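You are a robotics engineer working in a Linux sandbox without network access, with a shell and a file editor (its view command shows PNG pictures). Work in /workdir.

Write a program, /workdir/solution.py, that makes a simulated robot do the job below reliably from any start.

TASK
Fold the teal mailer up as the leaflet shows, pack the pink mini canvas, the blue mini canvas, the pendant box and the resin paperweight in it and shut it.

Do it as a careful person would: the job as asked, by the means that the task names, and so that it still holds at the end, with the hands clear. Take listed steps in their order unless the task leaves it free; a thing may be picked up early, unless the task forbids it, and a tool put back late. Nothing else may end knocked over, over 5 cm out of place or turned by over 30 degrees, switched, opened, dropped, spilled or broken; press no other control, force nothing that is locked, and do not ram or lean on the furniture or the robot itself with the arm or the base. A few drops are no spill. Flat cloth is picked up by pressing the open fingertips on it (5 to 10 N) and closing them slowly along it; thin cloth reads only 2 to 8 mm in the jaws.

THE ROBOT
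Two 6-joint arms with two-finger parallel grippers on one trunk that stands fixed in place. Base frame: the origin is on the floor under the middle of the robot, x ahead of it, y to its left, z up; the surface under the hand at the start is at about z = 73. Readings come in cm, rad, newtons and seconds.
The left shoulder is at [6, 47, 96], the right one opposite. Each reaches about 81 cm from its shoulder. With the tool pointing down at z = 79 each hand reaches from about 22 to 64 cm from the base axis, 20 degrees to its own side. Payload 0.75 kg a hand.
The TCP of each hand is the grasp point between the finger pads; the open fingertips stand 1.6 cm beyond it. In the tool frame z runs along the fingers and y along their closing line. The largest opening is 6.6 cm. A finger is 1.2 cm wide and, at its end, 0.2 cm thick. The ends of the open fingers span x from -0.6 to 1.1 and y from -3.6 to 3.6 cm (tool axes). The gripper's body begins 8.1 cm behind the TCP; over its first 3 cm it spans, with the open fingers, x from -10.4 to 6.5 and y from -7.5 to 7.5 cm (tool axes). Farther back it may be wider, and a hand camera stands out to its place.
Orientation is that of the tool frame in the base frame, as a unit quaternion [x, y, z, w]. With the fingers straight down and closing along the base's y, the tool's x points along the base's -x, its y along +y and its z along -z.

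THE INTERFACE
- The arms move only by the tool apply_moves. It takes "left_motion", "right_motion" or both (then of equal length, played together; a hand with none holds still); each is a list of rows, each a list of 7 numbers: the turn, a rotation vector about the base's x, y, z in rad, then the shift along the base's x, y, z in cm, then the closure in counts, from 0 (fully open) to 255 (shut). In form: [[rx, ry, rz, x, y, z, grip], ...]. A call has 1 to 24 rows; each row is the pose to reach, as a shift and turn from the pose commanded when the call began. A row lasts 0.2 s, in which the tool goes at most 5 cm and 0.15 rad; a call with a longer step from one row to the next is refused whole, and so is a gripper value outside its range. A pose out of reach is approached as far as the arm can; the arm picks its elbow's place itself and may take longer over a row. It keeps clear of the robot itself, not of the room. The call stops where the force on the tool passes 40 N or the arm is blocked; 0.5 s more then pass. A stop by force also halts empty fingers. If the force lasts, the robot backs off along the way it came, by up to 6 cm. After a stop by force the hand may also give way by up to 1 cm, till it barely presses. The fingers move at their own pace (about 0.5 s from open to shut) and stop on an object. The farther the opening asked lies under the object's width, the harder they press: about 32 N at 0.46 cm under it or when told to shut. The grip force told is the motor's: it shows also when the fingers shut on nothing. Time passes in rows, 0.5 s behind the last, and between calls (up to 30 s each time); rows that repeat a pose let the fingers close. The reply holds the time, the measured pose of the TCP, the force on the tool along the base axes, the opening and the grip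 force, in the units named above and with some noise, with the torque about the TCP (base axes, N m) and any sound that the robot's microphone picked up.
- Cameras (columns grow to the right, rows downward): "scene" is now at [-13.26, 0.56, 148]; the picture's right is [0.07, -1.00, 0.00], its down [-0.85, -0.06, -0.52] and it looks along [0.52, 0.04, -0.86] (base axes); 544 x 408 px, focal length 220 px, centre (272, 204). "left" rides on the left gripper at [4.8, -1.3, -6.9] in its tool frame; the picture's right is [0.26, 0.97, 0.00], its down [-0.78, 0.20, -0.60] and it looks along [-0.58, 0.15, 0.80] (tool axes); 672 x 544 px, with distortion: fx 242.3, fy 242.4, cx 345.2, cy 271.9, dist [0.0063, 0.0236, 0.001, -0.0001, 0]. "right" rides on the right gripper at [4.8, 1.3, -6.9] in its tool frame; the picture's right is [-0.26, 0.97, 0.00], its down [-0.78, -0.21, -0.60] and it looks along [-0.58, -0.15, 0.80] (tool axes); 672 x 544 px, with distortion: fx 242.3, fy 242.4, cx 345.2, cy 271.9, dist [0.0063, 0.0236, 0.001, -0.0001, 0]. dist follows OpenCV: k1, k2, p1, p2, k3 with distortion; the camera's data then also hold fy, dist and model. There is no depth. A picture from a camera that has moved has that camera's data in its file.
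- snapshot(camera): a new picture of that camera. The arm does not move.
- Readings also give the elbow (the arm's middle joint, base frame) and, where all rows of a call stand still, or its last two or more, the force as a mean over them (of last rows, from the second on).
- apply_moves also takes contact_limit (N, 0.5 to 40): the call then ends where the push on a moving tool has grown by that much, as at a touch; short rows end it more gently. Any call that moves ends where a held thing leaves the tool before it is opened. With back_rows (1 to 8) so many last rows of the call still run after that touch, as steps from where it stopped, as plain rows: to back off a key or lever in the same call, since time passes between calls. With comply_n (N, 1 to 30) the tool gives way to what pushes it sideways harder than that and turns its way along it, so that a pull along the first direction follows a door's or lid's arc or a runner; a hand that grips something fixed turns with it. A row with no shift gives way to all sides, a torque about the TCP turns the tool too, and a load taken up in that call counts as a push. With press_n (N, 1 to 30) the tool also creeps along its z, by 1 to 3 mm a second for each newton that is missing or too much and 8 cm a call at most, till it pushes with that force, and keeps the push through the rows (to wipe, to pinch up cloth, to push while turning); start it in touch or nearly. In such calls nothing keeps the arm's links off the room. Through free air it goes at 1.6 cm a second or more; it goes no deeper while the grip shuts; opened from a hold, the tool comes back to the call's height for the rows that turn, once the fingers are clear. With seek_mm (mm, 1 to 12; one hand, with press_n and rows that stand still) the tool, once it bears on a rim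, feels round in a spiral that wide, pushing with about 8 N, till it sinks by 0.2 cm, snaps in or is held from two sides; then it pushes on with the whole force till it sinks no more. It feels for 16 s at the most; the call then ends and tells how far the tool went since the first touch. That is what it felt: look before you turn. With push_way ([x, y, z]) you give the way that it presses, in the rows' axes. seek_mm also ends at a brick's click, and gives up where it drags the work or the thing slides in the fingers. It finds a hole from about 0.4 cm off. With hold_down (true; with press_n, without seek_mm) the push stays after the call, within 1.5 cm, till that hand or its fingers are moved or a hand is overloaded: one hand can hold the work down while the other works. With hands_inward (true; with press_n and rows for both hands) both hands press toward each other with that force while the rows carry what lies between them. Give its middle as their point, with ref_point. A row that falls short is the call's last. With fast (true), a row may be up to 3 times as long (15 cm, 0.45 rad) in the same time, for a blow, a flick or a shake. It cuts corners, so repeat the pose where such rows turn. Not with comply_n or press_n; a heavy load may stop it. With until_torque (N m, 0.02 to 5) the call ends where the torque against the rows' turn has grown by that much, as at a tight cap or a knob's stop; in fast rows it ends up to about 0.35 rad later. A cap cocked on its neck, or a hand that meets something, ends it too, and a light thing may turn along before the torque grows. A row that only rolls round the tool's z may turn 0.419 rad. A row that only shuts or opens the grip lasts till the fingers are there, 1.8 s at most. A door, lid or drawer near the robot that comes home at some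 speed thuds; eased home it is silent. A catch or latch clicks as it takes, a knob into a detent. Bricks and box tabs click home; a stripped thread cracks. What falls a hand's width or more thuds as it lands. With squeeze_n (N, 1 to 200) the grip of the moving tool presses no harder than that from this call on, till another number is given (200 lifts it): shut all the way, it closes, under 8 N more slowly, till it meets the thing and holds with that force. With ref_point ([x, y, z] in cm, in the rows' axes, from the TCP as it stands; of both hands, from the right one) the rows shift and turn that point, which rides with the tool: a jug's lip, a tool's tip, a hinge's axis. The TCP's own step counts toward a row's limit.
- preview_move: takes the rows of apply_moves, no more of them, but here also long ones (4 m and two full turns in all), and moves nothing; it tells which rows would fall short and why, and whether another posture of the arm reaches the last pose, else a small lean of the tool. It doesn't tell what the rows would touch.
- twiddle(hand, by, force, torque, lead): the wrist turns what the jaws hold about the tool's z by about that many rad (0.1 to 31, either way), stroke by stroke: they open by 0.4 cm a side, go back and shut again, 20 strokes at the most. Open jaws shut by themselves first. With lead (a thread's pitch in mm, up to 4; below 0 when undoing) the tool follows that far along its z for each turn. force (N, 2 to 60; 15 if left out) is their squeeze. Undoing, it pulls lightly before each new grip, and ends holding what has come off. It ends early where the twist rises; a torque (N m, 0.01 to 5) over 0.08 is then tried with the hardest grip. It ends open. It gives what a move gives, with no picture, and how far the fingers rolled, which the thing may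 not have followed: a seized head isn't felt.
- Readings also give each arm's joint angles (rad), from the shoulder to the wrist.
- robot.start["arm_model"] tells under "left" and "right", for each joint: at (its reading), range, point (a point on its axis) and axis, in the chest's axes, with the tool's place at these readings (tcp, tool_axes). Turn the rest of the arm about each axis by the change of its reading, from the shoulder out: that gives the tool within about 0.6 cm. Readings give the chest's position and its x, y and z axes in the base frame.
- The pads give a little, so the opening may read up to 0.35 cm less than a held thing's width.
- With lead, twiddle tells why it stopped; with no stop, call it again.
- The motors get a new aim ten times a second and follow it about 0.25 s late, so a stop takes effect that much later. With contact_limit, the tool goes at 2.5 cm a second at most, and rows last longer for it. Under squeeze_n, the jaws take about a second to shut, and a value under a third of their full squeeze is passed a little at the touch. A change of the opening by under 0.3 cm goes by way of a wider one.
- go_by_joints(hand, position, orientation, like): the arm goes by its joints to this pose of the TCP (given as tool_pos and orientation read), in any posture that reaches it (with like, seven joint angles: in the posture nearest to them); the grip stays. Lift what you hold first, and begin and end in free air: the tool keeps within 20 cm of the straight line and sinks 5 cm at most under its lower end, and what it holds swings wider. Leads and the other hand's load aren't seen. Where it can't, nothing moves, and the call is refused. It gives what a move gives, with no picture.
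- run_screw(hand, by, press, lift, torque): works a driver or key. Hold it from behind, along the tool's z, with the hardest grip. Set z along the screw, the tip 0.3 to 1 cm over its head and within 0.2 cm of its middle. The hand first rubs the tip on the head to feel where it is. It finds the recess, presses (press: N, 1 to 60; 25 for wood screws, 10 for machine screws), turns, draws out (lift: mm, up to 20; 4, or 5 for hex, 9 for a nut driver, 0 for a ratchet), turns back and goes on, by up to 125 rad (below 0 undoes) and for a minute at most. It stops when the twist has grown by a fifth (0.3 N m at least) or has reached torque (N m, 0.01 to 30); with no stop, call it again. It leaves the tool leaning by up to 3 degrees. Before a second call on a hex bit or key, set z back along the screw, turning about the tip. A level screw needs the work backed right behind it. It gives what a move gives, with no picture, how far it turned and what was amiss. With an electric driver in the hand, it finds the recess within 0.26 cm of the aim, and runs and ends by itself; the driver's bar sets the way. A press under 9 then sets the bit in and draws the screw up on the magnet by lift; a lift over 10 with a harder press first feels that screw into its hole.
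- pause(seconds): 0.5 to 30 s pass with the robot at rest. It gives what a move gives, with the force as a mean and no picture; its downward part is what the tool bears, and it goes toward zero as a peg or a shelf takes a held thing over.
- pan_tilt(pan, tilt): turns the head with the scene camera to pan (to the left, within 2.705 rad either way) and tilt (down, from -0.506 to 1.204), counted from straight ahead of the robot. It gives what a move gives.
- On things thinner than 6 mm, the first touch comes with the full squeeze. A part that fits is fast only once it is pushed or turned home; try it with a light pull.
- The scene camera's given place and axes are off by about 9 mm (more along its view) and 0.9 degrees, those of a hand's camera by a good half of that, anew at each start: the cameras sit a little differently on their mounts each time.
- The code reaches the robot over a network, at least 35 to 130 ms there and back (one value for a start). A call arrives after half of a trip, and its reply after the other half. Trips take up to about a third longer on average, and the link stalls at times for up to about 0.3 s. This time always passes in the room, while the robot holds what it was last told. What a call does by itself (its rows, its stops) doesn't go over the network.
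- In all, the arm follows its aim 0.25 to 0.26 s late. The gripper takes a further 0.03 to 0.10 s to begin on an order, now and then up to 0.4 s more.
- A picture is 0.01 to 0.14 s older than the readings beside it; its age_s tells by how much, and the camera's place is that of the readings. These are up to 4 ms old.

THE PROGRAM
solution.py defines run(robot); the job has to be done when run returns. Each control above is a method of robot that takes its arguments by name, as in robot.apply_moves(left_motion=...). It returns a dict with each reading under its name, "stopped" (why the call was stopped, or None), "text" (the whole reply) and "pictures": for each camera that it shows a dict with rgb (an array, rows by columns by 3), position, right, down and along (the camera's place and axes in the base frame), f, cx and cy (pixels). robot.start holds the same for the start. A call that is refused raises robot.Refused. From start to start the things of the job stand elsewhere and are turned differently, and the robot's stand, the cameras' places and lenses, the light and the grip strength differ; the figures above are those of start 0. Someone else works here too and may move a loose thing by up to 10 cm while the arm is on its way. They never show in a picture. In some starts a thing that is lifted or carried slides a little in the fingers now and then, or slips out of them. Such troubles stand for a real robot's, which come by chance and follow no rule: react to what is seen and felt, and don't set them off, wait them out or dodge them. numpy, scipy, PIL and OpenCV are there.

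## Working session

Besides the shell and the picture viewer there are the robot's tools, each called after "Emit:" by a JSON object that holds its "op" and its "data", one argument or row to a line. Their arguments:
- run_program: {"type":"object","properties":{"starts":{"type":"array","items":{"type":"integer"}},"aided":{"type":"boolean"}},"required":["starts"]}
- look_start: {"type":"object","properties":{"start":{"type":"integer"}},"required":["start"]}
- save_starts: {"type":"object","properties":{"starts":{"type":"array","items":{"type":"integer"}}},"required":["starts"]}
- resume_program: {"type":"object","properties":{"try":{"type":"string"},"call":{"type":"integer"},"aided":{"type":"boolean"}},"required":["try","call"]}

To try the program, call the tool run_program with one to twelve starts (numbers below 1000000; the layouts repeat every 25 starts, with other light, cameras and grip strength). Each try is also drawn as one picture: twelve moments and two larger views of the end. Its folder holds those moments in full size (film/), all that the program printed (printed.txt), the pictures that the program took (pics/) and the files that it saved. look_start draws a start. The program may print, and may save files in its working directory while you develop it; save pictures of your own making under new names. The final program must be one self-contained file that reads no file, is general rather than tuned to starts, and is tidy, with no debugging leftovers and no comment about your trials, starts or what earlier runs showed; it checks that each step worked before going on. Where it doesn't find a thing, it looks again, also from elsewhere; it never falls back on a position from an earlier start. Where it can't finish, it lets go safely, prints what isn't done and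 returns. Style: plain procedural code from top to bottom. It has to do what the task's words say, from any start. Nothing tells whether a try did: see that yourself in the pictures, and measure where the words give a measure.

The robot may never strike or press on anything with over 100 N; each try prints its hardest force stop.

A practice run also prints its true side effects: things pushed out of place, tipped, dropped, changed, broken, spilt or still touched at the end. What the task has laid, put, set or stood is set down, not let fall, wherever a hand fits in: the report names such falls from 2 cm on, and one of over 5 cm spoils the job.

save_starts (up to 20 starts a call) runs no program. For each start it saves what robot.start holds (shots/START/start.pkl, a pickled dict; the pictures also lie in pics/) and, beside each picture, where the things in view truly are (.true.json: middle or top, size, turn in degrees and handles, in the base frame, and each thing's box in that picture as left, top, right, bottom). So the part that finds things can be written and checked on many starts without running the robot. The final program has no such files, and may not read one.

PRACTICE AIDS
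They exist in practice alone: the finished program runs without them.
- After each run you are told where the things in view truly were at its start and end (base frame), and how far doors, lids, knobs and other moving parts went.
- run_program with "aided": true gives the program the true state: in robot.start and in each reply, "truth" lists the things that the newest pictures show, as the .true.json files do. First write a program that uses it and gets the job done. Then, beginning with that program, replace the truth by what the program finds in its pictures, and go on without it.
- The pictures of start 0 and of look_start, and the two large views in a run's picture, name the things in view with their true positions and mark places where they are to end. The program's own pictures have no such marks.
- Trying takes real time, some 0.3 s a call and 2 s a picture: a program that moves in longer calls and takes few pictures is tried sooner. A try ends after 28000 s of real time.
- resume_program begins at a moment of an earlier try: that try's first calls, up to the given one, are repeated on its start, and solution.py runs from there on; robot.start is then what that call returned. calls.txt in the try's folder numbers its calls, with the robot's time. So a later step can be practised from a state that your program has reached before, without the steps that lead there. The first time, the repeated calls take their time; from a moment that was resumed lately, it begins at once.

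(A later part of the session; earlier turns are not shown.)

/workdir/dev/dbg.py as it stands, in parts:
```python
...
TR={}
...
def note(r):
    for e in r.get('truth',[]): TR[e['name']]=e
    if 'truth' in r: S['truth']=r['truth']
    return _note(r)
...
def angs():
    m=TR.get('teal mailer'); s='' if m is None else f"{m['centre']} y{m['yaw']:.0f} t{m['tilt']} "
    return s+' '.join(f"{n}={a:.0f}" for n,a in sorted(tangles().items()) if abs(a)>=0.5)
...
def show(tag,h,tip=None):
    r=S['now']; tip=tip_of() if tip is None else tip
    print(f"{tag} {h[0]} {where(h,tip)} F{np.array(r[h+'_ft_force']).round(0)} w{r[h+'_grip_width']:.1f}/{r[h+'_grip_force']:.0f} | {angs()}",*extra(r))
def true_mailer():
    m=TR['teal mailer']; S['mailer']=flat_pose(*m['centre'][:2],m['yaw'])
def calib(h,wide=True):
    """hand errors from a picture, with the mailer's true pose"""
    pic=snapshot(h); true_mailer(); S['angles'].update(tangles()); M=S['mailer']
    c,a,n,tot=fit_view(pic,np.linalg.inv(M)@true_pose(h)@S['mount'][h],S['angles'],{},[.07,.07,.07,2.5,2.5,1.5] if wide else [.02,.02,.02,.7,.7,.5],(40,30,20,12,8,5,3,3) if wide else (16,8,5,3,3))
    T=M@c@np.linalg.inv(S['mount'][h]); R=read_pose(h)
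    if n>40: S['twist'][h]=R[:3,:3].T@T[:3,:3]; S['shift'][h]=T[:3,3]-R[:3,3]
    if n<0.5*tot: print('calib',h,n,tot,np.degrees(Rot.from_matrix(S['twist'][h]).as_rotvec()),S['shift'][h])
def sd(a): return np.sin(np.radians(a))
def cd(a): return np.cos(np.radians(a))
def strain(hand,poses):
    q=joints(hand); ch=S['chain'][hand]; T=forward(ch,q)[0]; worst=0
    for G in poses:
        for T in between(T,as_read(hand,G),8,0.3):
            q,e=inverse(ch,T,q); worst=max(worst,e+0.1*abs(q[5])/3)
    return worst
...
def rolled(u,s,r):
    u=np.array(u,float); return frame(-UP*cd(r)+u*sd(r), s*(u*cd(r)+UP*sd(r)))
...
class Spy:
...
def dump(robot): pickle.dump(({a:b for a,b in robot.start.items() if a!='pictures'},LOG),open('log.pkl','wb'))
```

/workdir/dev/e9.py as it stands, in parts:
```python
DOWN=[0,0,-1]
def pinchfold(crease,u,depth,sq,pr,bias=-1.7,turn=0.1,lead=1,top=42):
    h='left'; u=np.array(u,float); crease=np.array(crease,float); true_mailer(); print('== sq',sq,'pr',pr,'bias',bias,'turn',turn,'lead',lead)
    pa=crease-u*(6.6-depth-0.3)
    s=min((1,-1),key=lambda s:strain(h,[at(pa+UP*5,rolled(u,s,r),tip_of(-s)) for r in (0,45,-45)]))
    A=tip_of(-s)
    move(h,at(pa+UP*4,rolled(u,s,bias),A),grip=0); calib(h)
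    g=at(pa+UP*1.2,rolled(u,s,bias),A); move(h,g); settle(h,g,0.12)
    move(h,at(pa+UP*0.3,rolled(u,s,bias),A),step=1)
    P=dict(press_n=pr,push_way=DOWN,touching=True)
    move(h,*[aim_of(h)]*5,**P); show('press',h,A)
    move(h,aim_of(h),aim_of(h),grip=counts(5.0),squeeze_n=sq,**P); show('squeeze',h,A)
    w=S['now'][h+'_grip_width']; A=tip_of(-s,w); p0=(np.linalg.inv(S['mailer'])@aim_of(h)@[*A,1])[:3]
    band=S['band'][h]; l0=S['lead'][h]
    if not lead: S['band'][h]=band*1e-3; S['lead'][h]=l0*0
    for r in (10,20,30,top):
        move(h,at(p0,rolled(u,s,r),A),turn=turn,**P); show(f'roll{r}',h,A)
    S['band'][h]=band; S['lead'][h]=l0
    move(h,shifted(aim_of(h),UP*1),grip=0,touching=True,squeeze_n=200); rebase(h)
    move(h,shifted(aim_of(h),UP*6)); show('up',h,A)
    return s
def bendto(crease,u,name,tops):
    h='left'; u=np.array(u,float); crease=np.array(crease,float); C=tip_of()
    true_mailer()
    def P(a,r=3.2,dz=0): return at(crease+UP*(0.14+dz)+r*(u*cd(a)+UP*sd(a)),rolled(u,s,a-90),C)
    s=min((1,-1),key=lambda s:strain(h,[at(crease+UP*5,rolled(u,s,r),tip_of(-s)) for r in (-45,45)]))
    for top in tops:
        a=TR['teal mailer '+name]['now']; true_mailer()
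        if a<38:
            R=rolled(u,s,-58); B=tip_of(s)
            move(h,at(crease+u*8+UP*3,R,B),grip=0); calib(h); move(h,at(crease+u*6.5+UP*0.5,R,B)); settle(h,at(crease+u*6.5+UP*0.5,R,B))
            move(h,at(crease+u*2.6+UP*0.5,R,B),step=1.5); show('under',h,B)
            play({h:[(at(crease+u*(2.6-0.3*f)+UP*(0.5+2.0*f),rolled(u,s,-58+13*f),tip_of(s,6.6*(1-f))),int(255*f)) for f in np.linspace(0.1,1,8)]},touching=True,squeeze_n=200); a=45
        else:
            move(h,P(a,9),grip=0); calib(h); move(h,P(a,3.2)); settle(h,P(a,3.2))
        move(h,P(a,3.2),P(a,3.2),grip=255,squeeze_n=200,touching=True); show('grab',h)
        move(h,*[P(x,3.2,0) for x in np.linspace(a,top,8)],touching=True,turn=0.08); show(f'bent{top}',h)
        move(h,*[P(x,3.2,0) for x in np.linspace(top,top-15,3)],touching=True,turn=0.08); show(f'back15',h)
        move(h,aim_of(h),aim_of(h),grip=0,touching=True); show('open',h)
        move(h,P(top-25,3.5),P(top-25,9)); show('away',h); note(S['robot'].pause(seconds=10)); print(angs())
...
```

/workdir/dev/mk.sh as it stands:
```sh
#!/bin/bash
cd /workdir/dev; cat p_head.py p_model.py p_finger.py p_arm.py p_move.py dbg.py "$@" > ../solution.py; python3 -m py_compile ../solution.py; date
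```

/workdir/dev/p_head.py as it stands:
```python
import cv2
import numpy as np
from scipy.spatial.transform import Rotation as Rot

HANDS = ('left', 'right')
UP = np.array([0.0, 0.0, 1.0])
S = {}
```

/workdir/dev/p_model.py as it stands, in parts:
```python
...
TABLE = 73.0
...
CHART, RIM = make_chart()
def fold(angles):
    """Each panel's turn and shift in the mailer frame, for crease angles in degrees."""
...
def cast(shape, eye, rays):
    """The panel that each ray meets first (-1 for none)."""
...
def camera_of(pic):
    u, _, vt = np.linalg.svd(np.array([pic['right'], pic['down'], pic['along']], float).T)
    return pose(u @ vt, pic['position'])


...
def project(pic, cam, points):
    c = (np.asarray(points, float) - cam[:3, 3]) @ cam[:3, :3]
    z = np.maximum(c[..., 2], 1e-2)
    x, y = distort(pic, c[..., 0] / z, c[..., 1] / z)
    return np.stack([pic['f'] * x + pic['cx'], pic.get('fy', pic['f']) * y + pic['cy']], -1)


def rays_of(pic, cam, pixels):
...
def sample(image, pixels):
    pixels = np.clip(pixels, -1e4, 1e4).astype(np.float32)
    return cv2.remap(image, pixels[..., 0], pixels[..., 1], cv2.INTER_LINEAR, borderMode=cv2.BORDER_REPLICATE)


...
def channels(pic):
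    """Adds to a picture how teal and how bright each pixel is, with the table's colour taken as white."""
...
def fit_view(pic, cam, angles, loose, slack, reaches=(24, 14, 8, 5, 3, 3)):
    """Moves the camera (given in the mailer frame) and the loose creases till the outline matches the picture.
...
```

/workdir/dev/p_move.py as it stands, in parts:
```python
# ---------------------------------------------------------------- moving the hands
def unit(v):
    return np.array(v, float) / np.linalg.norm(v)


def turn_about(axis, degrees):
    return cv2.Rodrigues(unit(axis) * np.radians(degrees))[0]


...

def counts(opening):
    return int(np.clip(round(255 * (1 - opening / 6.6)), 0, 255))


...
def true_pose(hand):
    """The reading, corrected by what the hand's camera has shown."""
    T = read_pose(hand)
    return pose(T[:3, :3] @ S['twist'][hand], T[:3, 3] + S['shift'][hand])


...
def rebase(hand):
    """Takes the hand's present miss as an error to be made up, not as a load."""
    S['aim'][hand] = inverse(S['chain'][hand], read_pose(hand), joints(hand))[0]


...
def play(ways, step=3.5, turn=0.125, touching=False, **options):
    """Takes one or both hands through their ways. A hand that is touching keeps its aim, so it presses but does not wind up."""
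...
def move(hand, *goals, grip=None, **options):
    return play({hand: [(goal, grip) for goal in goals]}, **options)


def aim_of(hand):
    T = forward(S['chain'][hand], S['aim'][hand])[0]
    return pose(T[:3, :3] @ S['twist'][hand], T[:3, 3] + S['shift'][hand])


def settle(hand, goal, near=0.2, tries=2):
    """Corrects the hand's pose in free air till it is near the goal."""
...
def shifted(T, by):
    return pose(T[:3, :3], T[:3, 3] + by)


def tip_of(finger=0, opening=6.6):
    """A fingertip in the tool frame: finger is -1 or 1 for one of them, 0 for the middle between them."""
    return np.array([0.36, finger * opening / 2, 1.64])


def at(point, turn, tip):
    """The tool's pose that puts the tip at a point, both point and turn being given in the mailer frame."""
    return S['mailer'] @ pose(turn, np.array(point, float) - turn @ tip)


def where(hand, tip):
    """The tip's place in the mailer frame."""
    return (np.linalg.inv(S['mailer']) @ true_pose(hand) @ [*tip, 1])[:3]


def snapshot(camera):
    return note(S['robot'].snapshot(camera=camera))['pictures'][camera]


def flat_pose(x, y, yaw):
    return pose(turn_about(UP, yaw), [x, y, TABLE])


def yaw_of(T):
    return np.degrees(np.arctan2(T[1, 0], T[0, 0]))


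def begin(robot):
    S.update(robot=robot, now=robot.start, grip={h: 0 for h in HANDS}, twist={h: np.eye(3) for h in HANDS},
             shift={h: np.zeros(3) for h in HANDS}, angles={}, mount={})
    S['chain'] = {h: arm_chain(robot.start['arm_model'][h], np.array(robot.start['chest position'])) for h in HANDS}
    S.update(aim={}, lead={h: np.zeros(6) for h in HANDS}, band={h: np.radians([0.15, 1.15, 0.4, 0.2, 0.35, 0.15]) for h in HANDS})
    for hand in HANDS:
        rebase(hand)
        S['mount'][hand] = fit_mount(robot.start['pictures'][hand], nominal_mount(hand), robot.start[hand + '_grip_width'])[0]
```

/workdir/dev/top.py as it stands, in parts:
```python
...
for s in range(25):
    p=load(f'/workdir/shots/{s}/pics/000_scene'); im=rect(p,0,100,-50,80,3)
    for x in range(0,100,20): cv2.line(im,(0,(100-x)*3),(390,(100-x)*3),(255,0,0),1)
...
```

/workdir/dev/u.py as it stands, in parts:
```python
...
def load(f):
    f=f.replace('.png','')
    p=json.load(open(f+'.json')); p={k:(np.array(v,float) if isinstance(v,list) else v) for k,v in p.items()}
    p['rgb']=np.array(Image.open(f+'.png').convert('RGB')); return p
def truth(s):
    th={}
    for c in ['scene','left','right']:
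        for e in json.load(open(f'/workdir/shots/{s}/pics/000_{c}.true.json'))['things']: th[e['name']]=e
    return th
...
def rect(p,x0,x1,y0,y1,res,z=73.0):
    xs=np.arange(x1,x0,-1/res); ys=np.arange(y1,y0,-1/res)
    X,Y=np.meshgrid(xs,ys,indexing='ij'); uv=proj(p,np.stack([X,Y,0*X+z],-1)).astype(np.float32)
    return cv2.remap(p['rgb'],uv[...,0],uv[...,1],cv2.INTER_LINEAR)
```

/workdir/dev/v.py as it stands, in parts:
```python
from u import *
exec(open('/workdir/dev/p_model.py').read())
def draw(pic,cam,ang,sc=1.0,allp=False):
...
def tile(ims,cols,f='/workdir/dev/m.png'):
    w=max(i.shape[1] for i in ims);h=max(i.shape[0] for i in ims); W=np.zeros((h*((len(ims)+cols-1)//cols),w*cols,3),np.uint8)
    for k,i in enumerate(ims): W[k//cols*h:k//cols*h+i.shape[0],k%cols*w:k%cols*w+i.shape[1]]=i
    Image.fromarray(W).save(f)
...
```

```bash
cd /workdir
head -8 runs/012_start3/calls.txt | cut -c1-200; grep -n "" runs/012_start3/calls.txt | tail -2 | cut -c1-200; grep -c . runs/012_start3/calls.txt; grep -n pause runs/012_start3/calls.txt | cut -c1-100; head -12 runs/012_start3/printed.txt | cut -c1-170
```

```text
1 2.1 s apply_moves
2 2.1 s snapshot
3 3.5 s apply_moves
4 3.5 s snapshot
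5 4.4 s apply_moves
6 5.2 s apply_moves
7 6.0 s apply_moves
8 6.7 s apply_moves
61:61 103.2 s apply_moves
62:62 113.8 s pause
62
42:42 65.1 s pause
53:53 90.0 s pause
62:62 113.8 s pause
== sq 12 pr 20 bias -2.5 turn 0.12 lead 1
press l [-3.63 -5.41  0.24] F[-12.   7.  28.] w6.6/0 | [48.1, 30.5, 73.1] y-29 t0 
squeeze l [-3.53 -5.31  0.26] F[-4.  3. 23.] w6.0/11 | [48.1, 30.4, 73.2] y-29 t0 
roll10 l [-3.1  -5.5   0.45] F[-14.   8.  28.] w5.9/10 | [48.1, 30.4, 73.1] y-29 t0 front=14
roll20 l [-2.82 -5.32  0.62] F[-11.   8.  27.] w5.8/10 | [48.1, 30.4, 73.1] y-29 t0 front=24
roll30 l [-2.6  -5.34  0.7 ] F[-9.  6. 27.] w5.5/11 | [48.1, 30.4, 73.1] y-29 t0 front=33
roll42 l [-2.59 -5.27  0.47] F[-4.  4. 23.] w4.8/0 | [47.8, 30.2, 73.2] y-29 t0 front=13
up l [-3.96 -5.9   5.66] F[13. -2. -8.] w6.6/0 | [47.1, 30.5, 73.2] y-30 t0 front=13
== sq 14 pr 20 bias -2.5 turn 0.12 lead 1
press l [-4.03 -5.25  0.21] F[-7.  4. 29.] w6.6/0 | [47.1, 30.5, 73.2] y-30 t0 front=13
squeeze l [-4.   -5.2   0.26] F[-1. -0.  4.] w6.1/2 | [47.1, 30.3, 73.2] y-30 t0 front=13 stopped in row 1 (left hand): the force on the tool passed its limit at 40 N (th
roll10 l [-3.82 -5.44  0.46] F[-10.   5.   9.] w5.3/6 | [47.0, 30.4, 73.1] y-30 t0 front=26
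```

```bash
cd /workdir/dev; python3 - <<'E'
s=open('e9.py').read()
b=s.index('def bendto')
s='''DOWN=[0,0,-1]
def run(robot):
    print([k for k in robot.start if not k.startswith(('left','right'))])
    st=pickle.load(open('/workdir/shots/3/start.pkl','rb'))
    now=robot.start; robot=Spy(robot); robot.start=st; begin(robot); note(now); h='left'; rebase(h); rebase('right')
    note(robot.snapshot(camera=h)); true_mailer(); calib(h)
    u=np.array([0,-1.,0]); crease=np.array([-4,-5.9,0]); C=tip_of(); name='front wall'
    def P(a,r=3.2,dz=0): return at(crease+UP*(0.14+dz)+r*(u*cd(a)+UP*sd(a)),rolled(u,s,a-90),C)
    s=min((1,-1),key=lambda s:strain(h,[at(crease+UP*5,rolled(u,s,r),tip_of(-s)) for r in (-45,45)]))
    def grab():
        true_mailer(); a=max(45,TR['teal mailer '+name]['now'])
        move(h,P(a,9),grip=0); move(h,P(a,3.4)); settle(h,P(a,3.4))
        move(h,P(a,3.4),P(a,3.4),grip=255,squeeze_n=200,touching=True); return a
    def arc(a,b): move(h,*[P(x,3.4,0) for x in np.linspace(a,b,6)],touching=True); print(angs()[-40:])
    def free():
        move(h,aim_of(h),aim_of(h),grip=0,touching=True); move(h,shifted(aim_of(h),UP*6)); show('free',h)
    a=grab(); arc(a,90); note(robot.pause(seconds=25)); arc(90,55); free()
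    a=grab(); arc(a,90); arc(90,60); arc(60,90); arc(90,60); arc(60,90); arc(90,55); free()
    a=grab(); arc(a,138)
    way=[]
    for f in np.linspace(0.2,1,5):
        a=138+6*f; w=3.0*f; way.append((at(crease+UP*0.3+(3.4+0.6*f)*(u*cd(a)+UP*sd(a)),rolled(u,s,48-28*f),tip_of(s,w)),counts(w)))
    play({h:way},touching=True); show('switch',h,tip_of(s,3))
    for a,t in ((155,8),(168,0),(177,0)):
        move(h,at(crease+UP*0.45+4.0*(u*cd(a)+UP*sd(a)),rolled(u,s,t),tip_of(s,3)),touching=True,step=1); show(f'flat{a}',h,tip_of(s,3))
    move(h,shifted(aim_of(h),UP*7),step=2); show('free',h); true_mailer(); calib(h)
    crease=np.array([4,-5.9,0]); A=tip_of(-s)
    g=at(crease-u*2.8+UP*1.2,rolled(u,s,0),A); move(h,shifted(g,UP*6),grip=0); move(h,g); move(h,shifted(g,-UP*0.9),step=1)
    K=dict(press_n=12,push_way=DOWN,touching=True); move(h,*[aim_of(h)]*3,**K); show('straddle',h,A)
    dump(robot)
'''
open('e10.py','w').write(s)
E
./mk.sh e10.py
```

```text
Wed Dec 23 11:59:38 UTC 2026
```

Emit:
{"op": "resume_program", "data": {
  "try": "012_start3",
  "call": 42,
  "aided": true
}}

```text
start 3: the program ran to its end; ended at 138 s after 38 calls; force stops 1, the hardest at 40 N; side effects: mailer is still touched; picture: runs/013_start3/film.png
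truly, at the start (base frame, cm): teal mailer middle [48.0, 30.6, 73.1], turned -29.0 degrees; pink mini canvas middle [45.8, -11.8, 74.9], turned -33.0 degrees; teal mailer inside top [48.2, 30.9, 73.3], turned -29.0 degrees; blue mini canvas middle [52.6, -16.4, 74.9], turned -40.0 degrees; pendant box middle [52.4, -3.1, 75.0], turned -43.0 degrees; resin paperweight middle [59.2, -7.7, 75.0], turned -37.0 degrees; order board middle [52.6, -9.5, 73.5], turned -37.0 degrees; teal mailer left front ear middle [33.2, 28.8, 73.1], turned to -0.0 degrees (shut 90.0, open 0.0); teal mailer front wall middle [43.7, 22.9, 73.1], turned to 0.0 degrees (shut 90.0, open 0.0); teal mailer left outer wall middle [36.8, 36.7, 73.1], turned to -0.0 degrees (shut 90.0, open 0.0); teal mailer left wall top middle [34.0, 38.3, 73.1], turned to -0.0 degrees (shut 90.0, open 0.0); teal mailer left inner wall middle [31.2, 39.8, 73.1], turned to 0.0 degrees (shut 90.0, open 0.0); teal mailer right front ear middle [54.4, 17.1, 73.1], turned to -0.0 degrees (shut 90.0, open 0.0); teal mailer left back ear middle [41.5, 44.0, 73.1], turned to 0.0 degrees (shut 90.0, open 0.0); teal mailer back wall middle [52.2, 38.3, 73.1], turned to -0.0 degrees (shut 90.0, open 0.0); teal mailer right outer wall middle [59.1, 24.4, 73.1], turned to -0.0 degrees (shut 90.0, open 0.0)
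truly, at the end (base frame, cm): teal mailer middle [47.9, 37.2, 73.1], turned -36.0 degrees; pink mini canvas middle [45.8, -11.8, 74.9], turned -33.0 degrees; teal mailer inside top [48.1, 37.6, 73.3], turned -36.0 degrees; blue mini canvas middle [52.6, -16.4, 74.9], turned -40.0 degrees; pendant box middle [52.4, -3.1, 75.0], turned -43.0 degrees; resin paperweight middle [59.2, -7.7, 75.0], turned -37.0 degrees; teal mailer front wall middle [44.0, 31.8, 75.9], turned to 74.1 degrees (shut 90.0, open 0.0); teal mailer right front ear middle [53.7, 24.7, 75.8], turned to -1.3 degrees (shut 90.0, open 0.0); teal mailer right outer wall middle [58.2, 29.7, 73.2], turned to 0.0 degrees (shut 90.0, open 0.0); teal mailer right wall top middle [60.8, 27.8, 73.2], turned to 0.0 degrees (shut 90.0, open 0.0); teal mailer back wall middle [53.1, 44.4, 73.1], turned to -0.0 degrees (shut 90.0, open 0.0); teal mailer left front ear middle [34.2, 38.9, 75.8], turned to -1.3 degrees (shut 90.0, open 0.0); teal mailer right inner wall middle [63.4, 26.0, 73.2], turned to 0.0 degrees (shut 90.0, open 0.0); teal mailer right back ear middle [62.8, 37.1, 73.2], turned to 0.5 degrees (shut 90.0, open 0.0); teal mailer left outer wall middle [37.6, 44.7, 73.2], turned to 0.0 degrees (shut 90.0, open 0.0); teal mailer left wall top middle [35.0, 46.6, 73.2], turned to -0.0 degrees (shut 90.0, open 0.0)
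truly, parts that move: teal mailer left front ear turns from 90 (shut) to 0 (open) degrees: -0 at the start, -2.7 to -0 on the way, -1.3 at the end; teal mailer front wall turns from 90 (shut) to 0 (open) degrees: 0 at the start, 0 to 138.5 on the way, 74.1 at the end; teal mailer left outer wall turns from 90 (shut) to 0 (open) degrees: -0 at the start, -0 to 0.4 on the way, 0 at the end; teal mailer left wall top turns from 90 (shut) to 0 (open) degrees: -0 at the start, -0 to -0 on the way, -0 at the end; teal mailer left inner wall turns from 90 (shut) to 0 (open) degrees: 0 at the start, 0 to 0 on the way, -0 at the end; teal mailer right front ear turns from 90 (shut) to 0 (open) degrees: -0 at the start, -2.7 to -0 on the way, -1.3 at the end; teal mailer left back ear turns from 90 (shut) to 0 (open) degrees: 0 at the start, 0 to 0.3 on the way, 0.3 at the end; teal mailer back wall turns from 90 (shut) to 0 (open) degrees: -0 at the start, -0.2 to 1.2 on the way, -0 at the end
['stopped', 'text', 't', 'chest position', 'chest axes', 'head pan, tilt', 'stops so far', 'truth', 'pictures', 'arm_model']
[46.0, 32.3, 73.1] y-34 t0 front=82
[46.2, 32.4, 73.1] y-34 t0 front=51
free l [-4.09 -8.06  8.78] F[-1.  2. -8.] w6.6/0 | [46.2, 32.4, 73.2] y-34 t0 front=46
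[45.9, 32.5, 73.1] y-35 t0 front=87
[46.0, 32.6, 73.1] y-34 t0 front=59
[45.8, 32.6, 73.1] y-35 t0 front=87
[46.1, 32.5, 73.2] y-35 t0 front=59
[45.7, 32.6, 73.1] y-35 t0 front=87
[46.0, 32.5, 73.2] y-35 t0 front=55
free l [-3.89 -7.83  9.07] F[-2.  2. -8.] w6.6/0 | [46.0, 32.5, 73.2] y-35 t0 front=48
3 t0 bearR=0 fearL=-3 fearR=-3 front=138
switch l [-3.66 -3.25  2.98] F[12. -2. -2.] w3.1/2 | [45.0, 33.6, 73.1] y-33 t0 bearR=0 fearL=-1 fearR=-1 front=130
flat155 l [-3.64 -2.77  2.59] F[10. -3.  1.] w3.1/2 | [45.4, 33.9, 73.1] y-33 t0 bearR=0 fearL=-1 fearR=-1 front=135
flat168 l [-3.68 -2.32  1.75] F[10. -4. -2.] w3.0/0 | [46.9, 35.9, 73.2] y-34 t0 fearL=-1 fearR=-1 front=93
flat177 l [-3.99 -2.3   0.66] F[-13.   4.  13.] w3.0/0 | [47.5, 36.6, 73.1] y-35 t0 fearL=-1 fearR=-1 front=78
free l [-3.92 -0.53  7.46] F[-3.  1. -8.] w3.0/0 | [47.8, 37.3, 73.2] y-36 t0 fearL=-1 fearR=-1 front=74
straddle l [ 3.88 -3.04  0.21] F[-11.   4.  22.] w6.5/0 | [47.9, 37.2, 73.1] y-36 t0 bearR=0 fearL=-1 fearR=-1 front=74
```

```bash
cd /workdir/dev
python3 - <<'E'
from v import *
ims=[]
for s in range(25):
    p=load(f'/workdir/shots/{s}/pics/000_scene'); im=rect(p,10,80,-50,80,2.0).copy()
    P=lambda x,y:(int((80-y)*2),int((80-x)*2))
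    cv2.circle(im,P(6,-47),int(72*2),(255,0,0),1); cv2.circle(im,P(6,47),int(58*2),(0,0,255),1)
    for y in (0,20,40,60): cv2.line(im,P(10,y),P(14,y),(255,255,0))
    for x in (20,40,60): cv2.line(im,P(x,80),P(x,76),(255,255,0))
    cv2.putText(im,str(s),(2,14),0,0.5,(255,0,0),2); ims.append(im)
tile(ims,5)
E
```

```text
(no output)
```

View /workdir/dev/m.png

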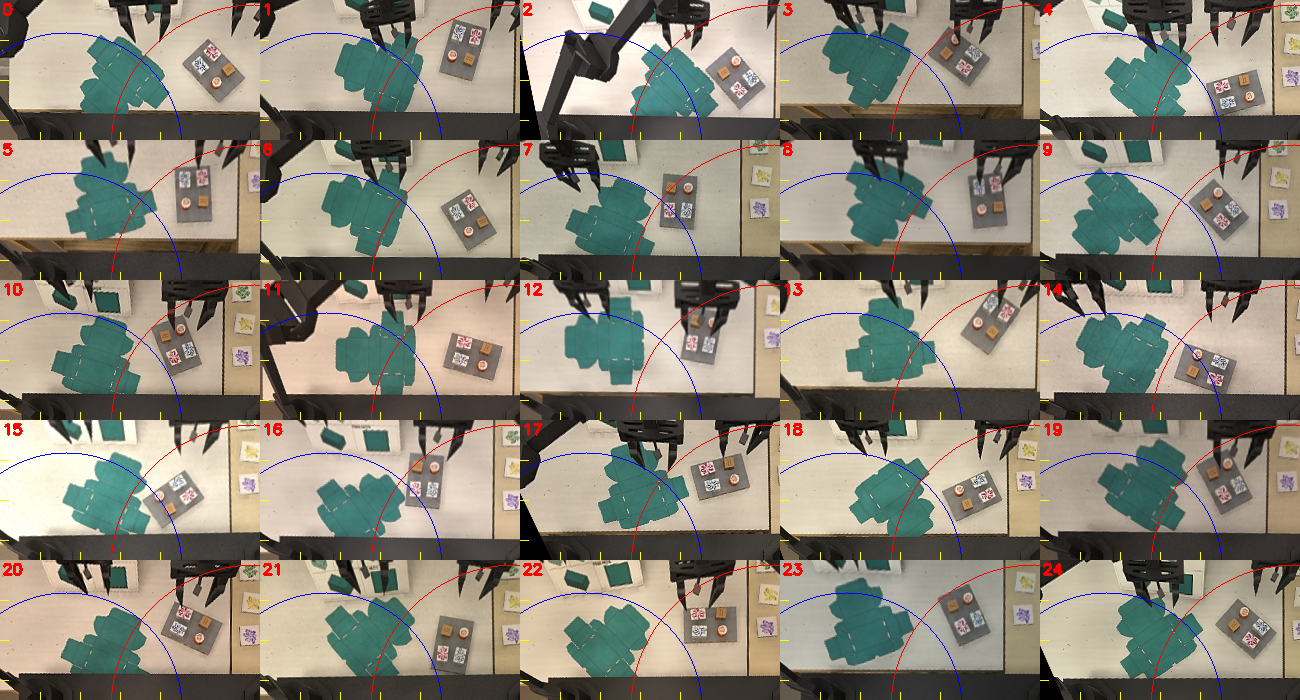

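```bash
cd /workdir/dev; tail -1 ../runs/013_start3/calls.txt; cat >> dbg.py <<'E'
def resume(robot,s):
    st=pickle.load(open(f'/workdir/shots/{s}/start.pkl','rb'))
    now=robot.start; robot=Spy(robot); robot.start=st; begin(robot); note(now); rebase('left'); rebase('right')
    for h in HANDS: S['grip'][h]=counts(now[h+'_grip_width'])
    return robot
E
cat > e11.py <<'E'
DOWN=[0,0,-1]
def run(robot):
    robot=resume(robot,3); h='left'; S['grip'][h]=0
    note(robot.snapshot(camera=h)); true_mailer(); calib(h)
    u=np.array([0,-1.,0]); crease=np.array([4,-5.9,0]); s=1 if (np.linalg.inv(S['mailer'])@true_pose(h))[1,1]<0 else -1; A=tip_of(-s)
    K=dict(press_n=12,push_way=DOWN,touching=True)
    def g(): n=S['now']; return f"w{n['left_grip_width']:.2f}/{n['left_grip_force']:.1f} a{TR['teal mailer front wall']['now']:.0f}"
    move(h,aim_of(h),aim_of(h),grip=counts(4.0),touching=True,squeeze_n=200); print('free',g(),where(h,tip_of(-s,4)),angs())
    for w in (3.5,3.0,2.5,2.0,1.5,1.0,1.5,2.0,2.5,3.0,4.0):
        move(h,aim_of(h),aim_of(h),aim_of(h),grip=counts(w),**K); print(w,g(),end=' | ')
    print()
    move(h,shifted(aim_of(h),UP*1.5),grip=0,touching=True); rebase(h); true_mailer()
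    pa=crease-u*2.5; G=at(pa+UP*0.3,rolled(u,s,15),A); move(h,shifted(G,UP*1.0)); move(h,G); move(h,*[aim_of(h)]*4,**K); show('A',h,A)
    for sq in (1,2,3,4,6,8):
        move(h,aim_of(h),aim_of(h),aim_of(h),grip=255,squeeze_n=sq,**K); print(sq,g(),end=' | ')
    show('\nend',h,A)
    move(h,shifted(aim_of(h),UP*1.5),grip=0,touching=True,squeeze_n=200); rebase(h); move(h,shifted(aim_of(h),UP*8)); true_mailer()
    # ratchet on the right inner wall... first the front-left ear is up, so use the tuck
    u=np.array([0,1.,0]); crease=np.array([-3,23.15,0]); pa=crease-u*1.1
    s=min((1,-1),key=lambda s:strain(h,[at(pa+UP*5,rolled(u,s,r),tip_of(-s)) for r in (0,45)])); A=tip_of(-s); print('strain',strain(h,[at(pa+UP*5,rolled(u,s,r),tip_of(-s)) for r in (0,45)]))
    def t(): n=S['now']; return f"w{n['left_grip_width']:.1f}/{n['left_grip_force']:.0f} a{TR.get('teal mailer tuck flap',{'now':-1})['now']:.0f}"
    move(h,at(pa+UP*12,rolled(u,s,-2.5),A)); calib(h); move(h,at(pa+UP*4,rolled(u,s,-2.5),A)); calib(h)
    G=at(pa+UP*1.2,rolled(u,s,-2.5),A); move(h,G); settle(h,G,0.12); move(h,at(pa+UP*0.3,rolled(u,s,-2.5),A),step=1)
    K['press_n']=17; move(h,*[aim_of(h)]*5,**K); show('A',h,A)
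    for stroke in range(3):
        p0=(np.linalg.inv(S['mailer'])@aim_of(h)@[*A,1])[:3]
        move(h,aim_of(h),aim_of(h),grip=255,squeeze_n=12,**K); print('sq',t(),end=' | '); w=S['now']['left_grip_width']
        for r in (15,30,44):
            p=(np.linalg.inv(S['mailer'])@aim_of(h)@[*tip_of(-s,w),1])[:3]; w=S['now']['left_grip_width']
            move(h,at(p,rolled(u,s,r),tip_of(-s,w)),**K); print(r,t(),end=' | ')
        show('\nstroke',h,tip_of(-s,S['now']['left_grip_width']))
        move(h,shifted(aim_of(h),UP*1),grip=0,touching=True,squeeze_n=200); rebase(h); true_mailer()
        G=at(pa+UP*1.2,rolled(u,s,-1),A); move(h,shifted(G,UP*5)); move(h,G); settle(h,G,0.12); move(h,at(pa+UP*0.3,rolled(u,s,-1),A),step=1); move(h,*[aim_of(h)]*4,**K); show('A',h,A)
E
./mk.sh e11.py
```

```text
80 137.7 s apply_moves
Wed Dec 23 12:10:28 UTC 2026
```

Emit:
{"op": "resume_program", "data": {
  "try": "013_start3",
  "call": 80,
  "aided": true
}}

```text
start 3: the program ran to its end; ended at 243 s after 66 calls; force stops 0; side effects: mailer flap is still touched; picture: runs/014_start3/film.png
truly, at the start (base frame, cm): teal mailer middle [48.0, 30.6, 73.1], turned -29.0 degrees; pink mini canvas middle [45.8, -11.8, 74.9], turned -33.0 degrees; teal mailer inside top [48.2, 30.9, 73.3], turned -29.0 degrees; blue mini canvas middle [52.6, -16.4, 74.9], turned -40.0 degrees; pendant box middle [52.4, -3.1, 75.0], turned -43.0 degrees; resin paperweight middle [59.2, -7.7, 75.0], turned -37.0 degrees; order board middle [52.6, -9.5, 73.5], turned -37.0 degrees; teal mailer left front ear middle [33.2, 28.8, 73.1], turned to -0.0 degrees (shut 90.0, open 0.0); teal mailer front wall middle [43.7, 22.9, 73.1], turned to 0.0 degrees (shut 90.0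, open 0.0); teal mailer left outer wall middle [36.8, 36.7, 73.1], turned to -0.0 degrees (shut 90.0, open 0.0); teal mailer left wall top middle [34.0, 38.3, 73.1], turned to -0.0 degrees (shut 90.0, open 0.0); teal mailer left inner wall middle [31.2, 39.8, 73.1], turned to 0.0 degrees (shut 90.0, open 0.0); teal mailer right front ear middle [54.4, 17.1, 73.1], turned to -0.0 degrees (shut 90.0, open 0.0); teal mailer left back ear middle [41.5, 44.0, 73.1], turned to 0.0 degrees (shut 90.0, open 0.0); teal mailer back wall middle [52.2, 38.3, 73.1], turned to -0.0 degrees (shut 90.0, open 0.0); teal mailer right outer wall middle [59.1, 24.4, 73.1], turned to -0.0 degrees (shut 90.0, open 0.0)
truly, at the end (base frame, cm): teal mailer middle [48.0, 33.1, 73.2], turned -29.0 degrees; pink mini canvas middle [45.8, -11.8, 74.9], turned -33.0 degrees; teal mailer inside top [48.2, 33.4, 73.3], turned -29.0 degrees; blue mini canvas middle [52.6, -16.4, 74.9], turned -40.0 degrees; pendant box middle [52.4, -3.1, 75.0], turned -43.0 degrees; resin paperweight middle [59.2, -7.7, 75.0], turned -37.0 degrees; teal mailer tuck flap middle [60.4, 55.6, 73.1], turned to -0.1 degrees (shut 90.0, open 0.0); teal mailer lid middle [56.4, 48.4, 73.1], turned to 0.0 degrees (shut 90.0, open 0.0); teal mailer right lid wing middle [65.9, 43.3, 73.2], turned to 0.7 degrees (shut 90.0, open 0.0); teal mailer left lid wing middle [47.0, 53.7, 73.2], turned to 0.5 degrees (shut 90.0, open 0.0); teal mailer back wall middle [52.2, 40.8, 73.2], turned to -0.0 degrees (shut 90.0, open 0.0); teal mailer right back ear middle [62.8, 34.8, 73.2], turned to 0.5 degrees (shut 90.0, open 0.0); order board middle [52.6, -9.5, 73.5], turned -37.0 degrees; teal mailer left back ear middle [41.6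, 46.5, 73.2], turned to 0.4 degrees (shut 90.0, open 0.0); teal mailer right outer wall middle [59.2, 26.9, 73.2], turned to 0.0 degrees (shut 90.0, open 0.0); teal mailer left outer wall middle [36.8, 39.2, 73.2], turned to 0.0 degrees (shut 90.0, open 0.0)
truly, parts that move: teal mailer left front ear turns from 90 (shut) to 0 (open) degrees: -0 at the start, -2.7 to -0 on the way, -1.2 at the end; teal mailer front wall turns from 90 (shut) to 0 (open) degrees: 0 at the start, 0 to 138.5 on the way, 74.2 at the end; teal mailer left outer wall turns from 90 (shut) to 0 (open) degrees: -0 at the start, -0 to 0.4 on the way, 0 at the end; teal mailer left wall top turns from 90 (shut) to 0 (open) degrees: -0 at the start, -0 to -0 on the way, 0 at the end; teal mailer left inner wall turns from 90 (shut) to 0 (open) degrees: 0 at the start, 0 to 0 on the way, -0 at the end; teal mailer right front ear turns from 90 (shut) to 0 (open) degrees: -0 at the start, -2.7 to -0 on the way, -1.2 at the end; teal mailer left back ear turns from 90 (shut) to 0 (open) degrees: 0 at the start, 0 to 0.4 on the way, 0.4 at the end; teal mailer back wall turns from 90 (shut) to 0 (open) degrees: -0 at the start, -0.1 to 0.2 on the way, -0 at the end
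calib left 85 176 [-3.28  1.77  4.04] [-0.09 -0.08 -0.1 ]
free w4.14/2.3 a74 [ 3.84 -3.97  0.26] [47.7, 36.8, 73.1] y-36 t0 bearR=0 fearL=-1 fearR=-1 front=74
3.5 w3.56/2.7 a75 | 3.0 w3.10/3.5 a79 | 2.5 w2.74/4.8 a83 | 2.0 w2.42/10.7 a89 | 1.5 w1.98/9.6 a91 | 1.0 w1.84/19.5 a92 | 1.5 w1.86/8.9 a91 | 2.0 w2.09/1.9 a82 | 2.5 w2.51/0.4 a78 | 3.0 w2.97/0.1 a74 | 4.0 w3.91/0.1 a74 | 
A l [ 4.24 -3.25  0.49] F[-15.   6.  18.] w6.5/0 | [48.0, 37.4, 73.1] y-36 t0 bearR=0 fearL=-1 fearR=-1 front=74
1 w3.75/1.5 a83 | 2 w2.78/1.2 a91 | 3 w2.09/1.3 a97 | 4 w1.86/3.9 a98 | 6 w1.77/3.6 a100 | 8 w0.78/5.5 a104 | 
end l [ 4.77 -2.91 -0.18] F[ 2.  2. 15.] w0.8/6 | [47.9, 36.6, 73.1] y-36 t0 bearR=0 fearL=-1 fearR=-1 front=104
strain 0.027248692457546072
A l [-2.59 22.49  0.3 ] F[-24.  -5.  22.] w6.6/1 | [49.1, 37.9, 73.2] y-35 t0 bearR=0
sq w6.0/10 a0 | 15 w3.1/0 a0 | 30 w0.0/4 a0 | 44 w0.0/4 a0 | 
stroke l [-2.99 25.3  -0.3 ] F[-1.  9. 28.] w0.0/4 | [50.8, 39.6, 73.2] y-37 t0 bearR=0
A l [-2.51 22.38  0.32] F[-22.  -5.  18.] w6.6/0 | [48.9, 35.8, 73.2] y-35 t0 bearR=1 wingL=0 wingR=1
sq w0.0/17 a0 | 15 w0.0/17 a-0 | 30 w0.0/17 a-0 | 44 w0.0/17 a-0 | 
stroke l [-1.98 27.24 -0.31] F[ 1.  3. 24.] w0.0/17 | [51.8, 38.5, 73.2] y-37 t0 bearR=1 wingL=0 wingR=1
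A l [-2.7  22.44  0.31] F[22.  6. 14.] w6.6/0 | [48.8, 34.5, 73.2] y-33 t0 bearR=0 wingL=0 wingR=1 left hand out of reach, approached as far as the arm can: row 3 (row 3: joint 2 at its end
sq w0.0/11 a-0 | 15 w0.0/10 a-0 | 30 w0.0/10 a-0 | 44 w0.0/11 a-0 | 
stroke l [-2.22 27.12 -0.29] F[ 2.  3. 22.] w0.0/11 | [51.7, 37.1, 73.2] y-34 t0 bearR=0 wingL=0 wingR=1
A l [-2.43 22.62  0.31] F[-26.  -5.  21.] w6.6/0 | [48.0, 33.1, 73.2] y-29 t0 bearR=0 wingL=0 wingR=1
```

```bash
cd /workdir/dev
cat > p_see.py <<'E'


# ---------------------------------------------------------------- finding the mailer
def silhouette_miss(pic, cam, angles):
    """How many of a grid of pixels gainsay this shape of the mailer."""
    if 'grid' not in channels(pic):
        h, w = pic['teal'].shape
        step = 2 if w < 600 else 6
        v, u = np.mgrid[2:h:step, 2:w:step].reshape(2, -1)
        pale = (pic['light'] > 0.4) & ~pic['is_teal']
        pic['grid'] = rays_of(pic, np.eye(4), np.c_[u, v].astype(float)), pic['is_teal'][v, u], pale[v, u]
    rays, teal, pale = pic['grid']
    hit = cast(fold(angles), cam[:3, 3], rays @ cam[:3, :3].T) >= 0
    return int(np.sum(hit & pale) + np.sum(~hit & teal))


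def search_mailer(pic, angles, xs, ys, yaws):
    """The poses on a grid at which the mailer covers most teal in a picture of the scene camera, best first."""
    cam, shape = camera_of(channels(pic)), fold(angles)
    score = cv2.GaussianBlur(pic['is_teal'] - 1.0 * ((pic['light'] > 0.4) & ~pic['is_teal']), (0, 0), 1.2).astype(np.float32)
    row, col = np.mgrid[8:900:32, 12:960:32].reshape(2, -1)
    k = CHART[row, col]
    flat = np.c_[col / 20 - 24, row / 20 - 14, 0 * row][k >= 0]
    points = np.einsum('ijk,ik->ij', shape[0][k[k >= 0]], flat) + shape[1][k[k >= 0]]
    places = np.array([(x, y, TABLE) for x in xs for y in ys])
    found = []
    for yaw in yaws:
        total = sample(score, project(pic, cam, places[:, None] + points @ turn_about(UP, yaw).T)).mean(1)
        found.append((total.max(), flat_pose(*places[total.argmax(), :2], yaw)))
    return [T for _, T in sorted(found, key=lambda f: -f[0])]


def level(T):
    return flat_pose(T[0, 3], T[1, 3], yaw_of(T))


def mailer_in_scene(pic, angles, near=None):
    """The mailer's pose in a picture of the scene camera, or None."""
    if near is None:
        grid = np.arange(20, 64, 1.5), np.arange(-14, 60, 1.5), np.arange(-180, 180, 6)
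    else:
        span = np.arange(-15, 15.1, 1.25)
        grid = near[0, 3] + span, near[1, 3] + span, yaw_of(near) + np.arange(-60, 61, 6)
    fits = []
    for T in search_mailer(pic, angles, *grid)[:4]:
        cam, _, matched, total = fit_view(pic, np.linalg.inv(T) @ camera_of(pic), angles, {}, [0.004, 0.004, 0.1, 2, 2, 0.6], (6, 4, 3, 3))
        fits.append((matched, total, level(camera_of(pic) @ np.linalg.inv(cam))))
    matched, total, T = max(fits, key=lambda f: f[0])
    return T if matched > 0.3 * total and matched > 40 else None


def fit_hand_view(pic, cam, angles, loose, wide):
    """Fits the mailer to a hand camera's picture, and tries other angles for the loose creases."""
    slack = [0.02 * wide, 0.02 * wide, 0.05 * wide, 1.2 * wide, 1.2 * wide, 0.5 * wide]
    reaches = (40, 28, 18, 12, 8, 5, 3, 3) if wide > 1 else (20, 12, 8, 5, 3, 3)
    best = fit_view(pic, cam, angles, {n: min(d, 8) for n, d in loose.items()}, slack, reaches)
    tried = dict(best[1])
    for name, doubt in loose.items():
        if doubt > 8:
            options = [a for a in angles.get(name, 0.0) + np.arange(-doubt, doubt + 1, 6.0) if a > -6] + [tried[name]]
            tried[name] = min(options, key=lambda a: silhouette_miss(pic, best[0], {**tried, name: a}))
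    if tried != best[1]:
        other = fit_view(pic, best[0], tried, {n: min(d, 8) for n, d in loose.items()}, slack, reaches[-5:])
        best = min(best, other, key=lambda f: silhouette_miss(pic, f[0], f[1]))
    return best
E
python3 - <<'E'
s=open('/workdir/dev/p_move.py').read()
i=s.index('def unit'); j=s.index('def counts')
geo=s[i:j]+s[s.index('def flat_pose'):s.index('def begin')]
s=s[:i]+s[j:s.index('def flat_pose')]+s[s.index('def begin'):]
open('/workdir/dev/p_move.py','w').write(s)
h=open('/workdir/dev/p_head.py').read().rstrip('\n')+'\n\n\n'+geo
open('/workdir/dev/p_head.py','w').write(h)
v=open('/workdir/dev/v.py').read()
v=v.replace("exec(open('/workdir/dev/p_model.py').read())","exec(open('/workdir/dev/p_head.py').read())\nexec(open('/workdir/dev/p_model.py').read())\nexec(open('/workdir/dev/p_see.py').read())")
open('/workdir/dev/v.py','w').write(v)
E
cat > t6.py <<'E'
from v import *
import time
for s in range(25):
    p=load(f'/workdir/shots/{s}/pics/000_scene'); t=time.time(); T=mailer_in_scene(p,{}); m=truth(s)['teal mailer']
    print(s,None if T is None else (T[:2,3]-m['centre'][:2],round((yaw_of(T)-m['yaw']+180)%360-180,1)),'%.1f'%(time.time()-t),end=' | ')
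E
python3 t6.py
```

```text
0 (array([ 0.58, -0.6 ]), np.float64(-0.5)) 2.7 | 1 (array([ 1.6 , -0.23]), np.float64(-0.6)) 2.5 | 2 (array([-0.42, -0.79]), np.float64(-1.1)) 2.5 | 3 (array([-0.82,  0.49]), np.float64(0.1)) 2.4 | 4 (array([-0.4 ,  0.11]), np.float64(0.5)) 2.2 | 5 (array([ 2.12, -0.85]), np.float64(-0.5)) 2.3 | 6 (array([0.  , 0.47]), np.float64(-0.8)) 2.3 | 7 (array([0.26, 1.17]), np.float64(-0.6)) 2.3 | 8 (array([0.83, 0.72]), np.float64(-0.8)) 2.3 | 9 (array([0.29, 1.74]), np.float64(-0.6)) 2.4 | 10 (array([1.37, 0.28]), np.float64(-0.2)) 2.4 | 11 (array([2.03, 0.23]), np.float64(0.5)) 2.2 | 12 (array([ 0.85, -0.09]), np.float64(-1.1)) 2.4 | 13 (array([ 2.89, -0.42]), np.float64(-1.0)) 2.3 | 14 (array([0.62, 0.72]), np.float64(-0.4)) 2.3 | 15 (array([0.88, 1.75]), np.float64(0.5)) 2.1 | 16 (array([-0.18,  0.62]), np.float64(-0.8)) 2.2 | 17 (array([-0.12,  1.91]), np.float64(0.1)) 2.6 | 18 (array([-0.16,  1.66]), np.float64(0.4)) 2.3 | 19 (array([ 1.72, -0.33]), np.float64(-0.3)) 2.3 | 20 (array([1.52, 1.68]), np.float64(-0.5)) 2.2 | 21 (array([-0.55,  1.  ]), np.float64(0.8)) 2.2 | 22 (array([ 0.18, -1.57]), np.float64(-0.3)) 2.1 | 23 (array([1.38, 0.16]), np.float64(-0.6)) 2.0 | 24 (array([-1.04, -0.43]), np.float64(0.4)) 2.1 | 
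```

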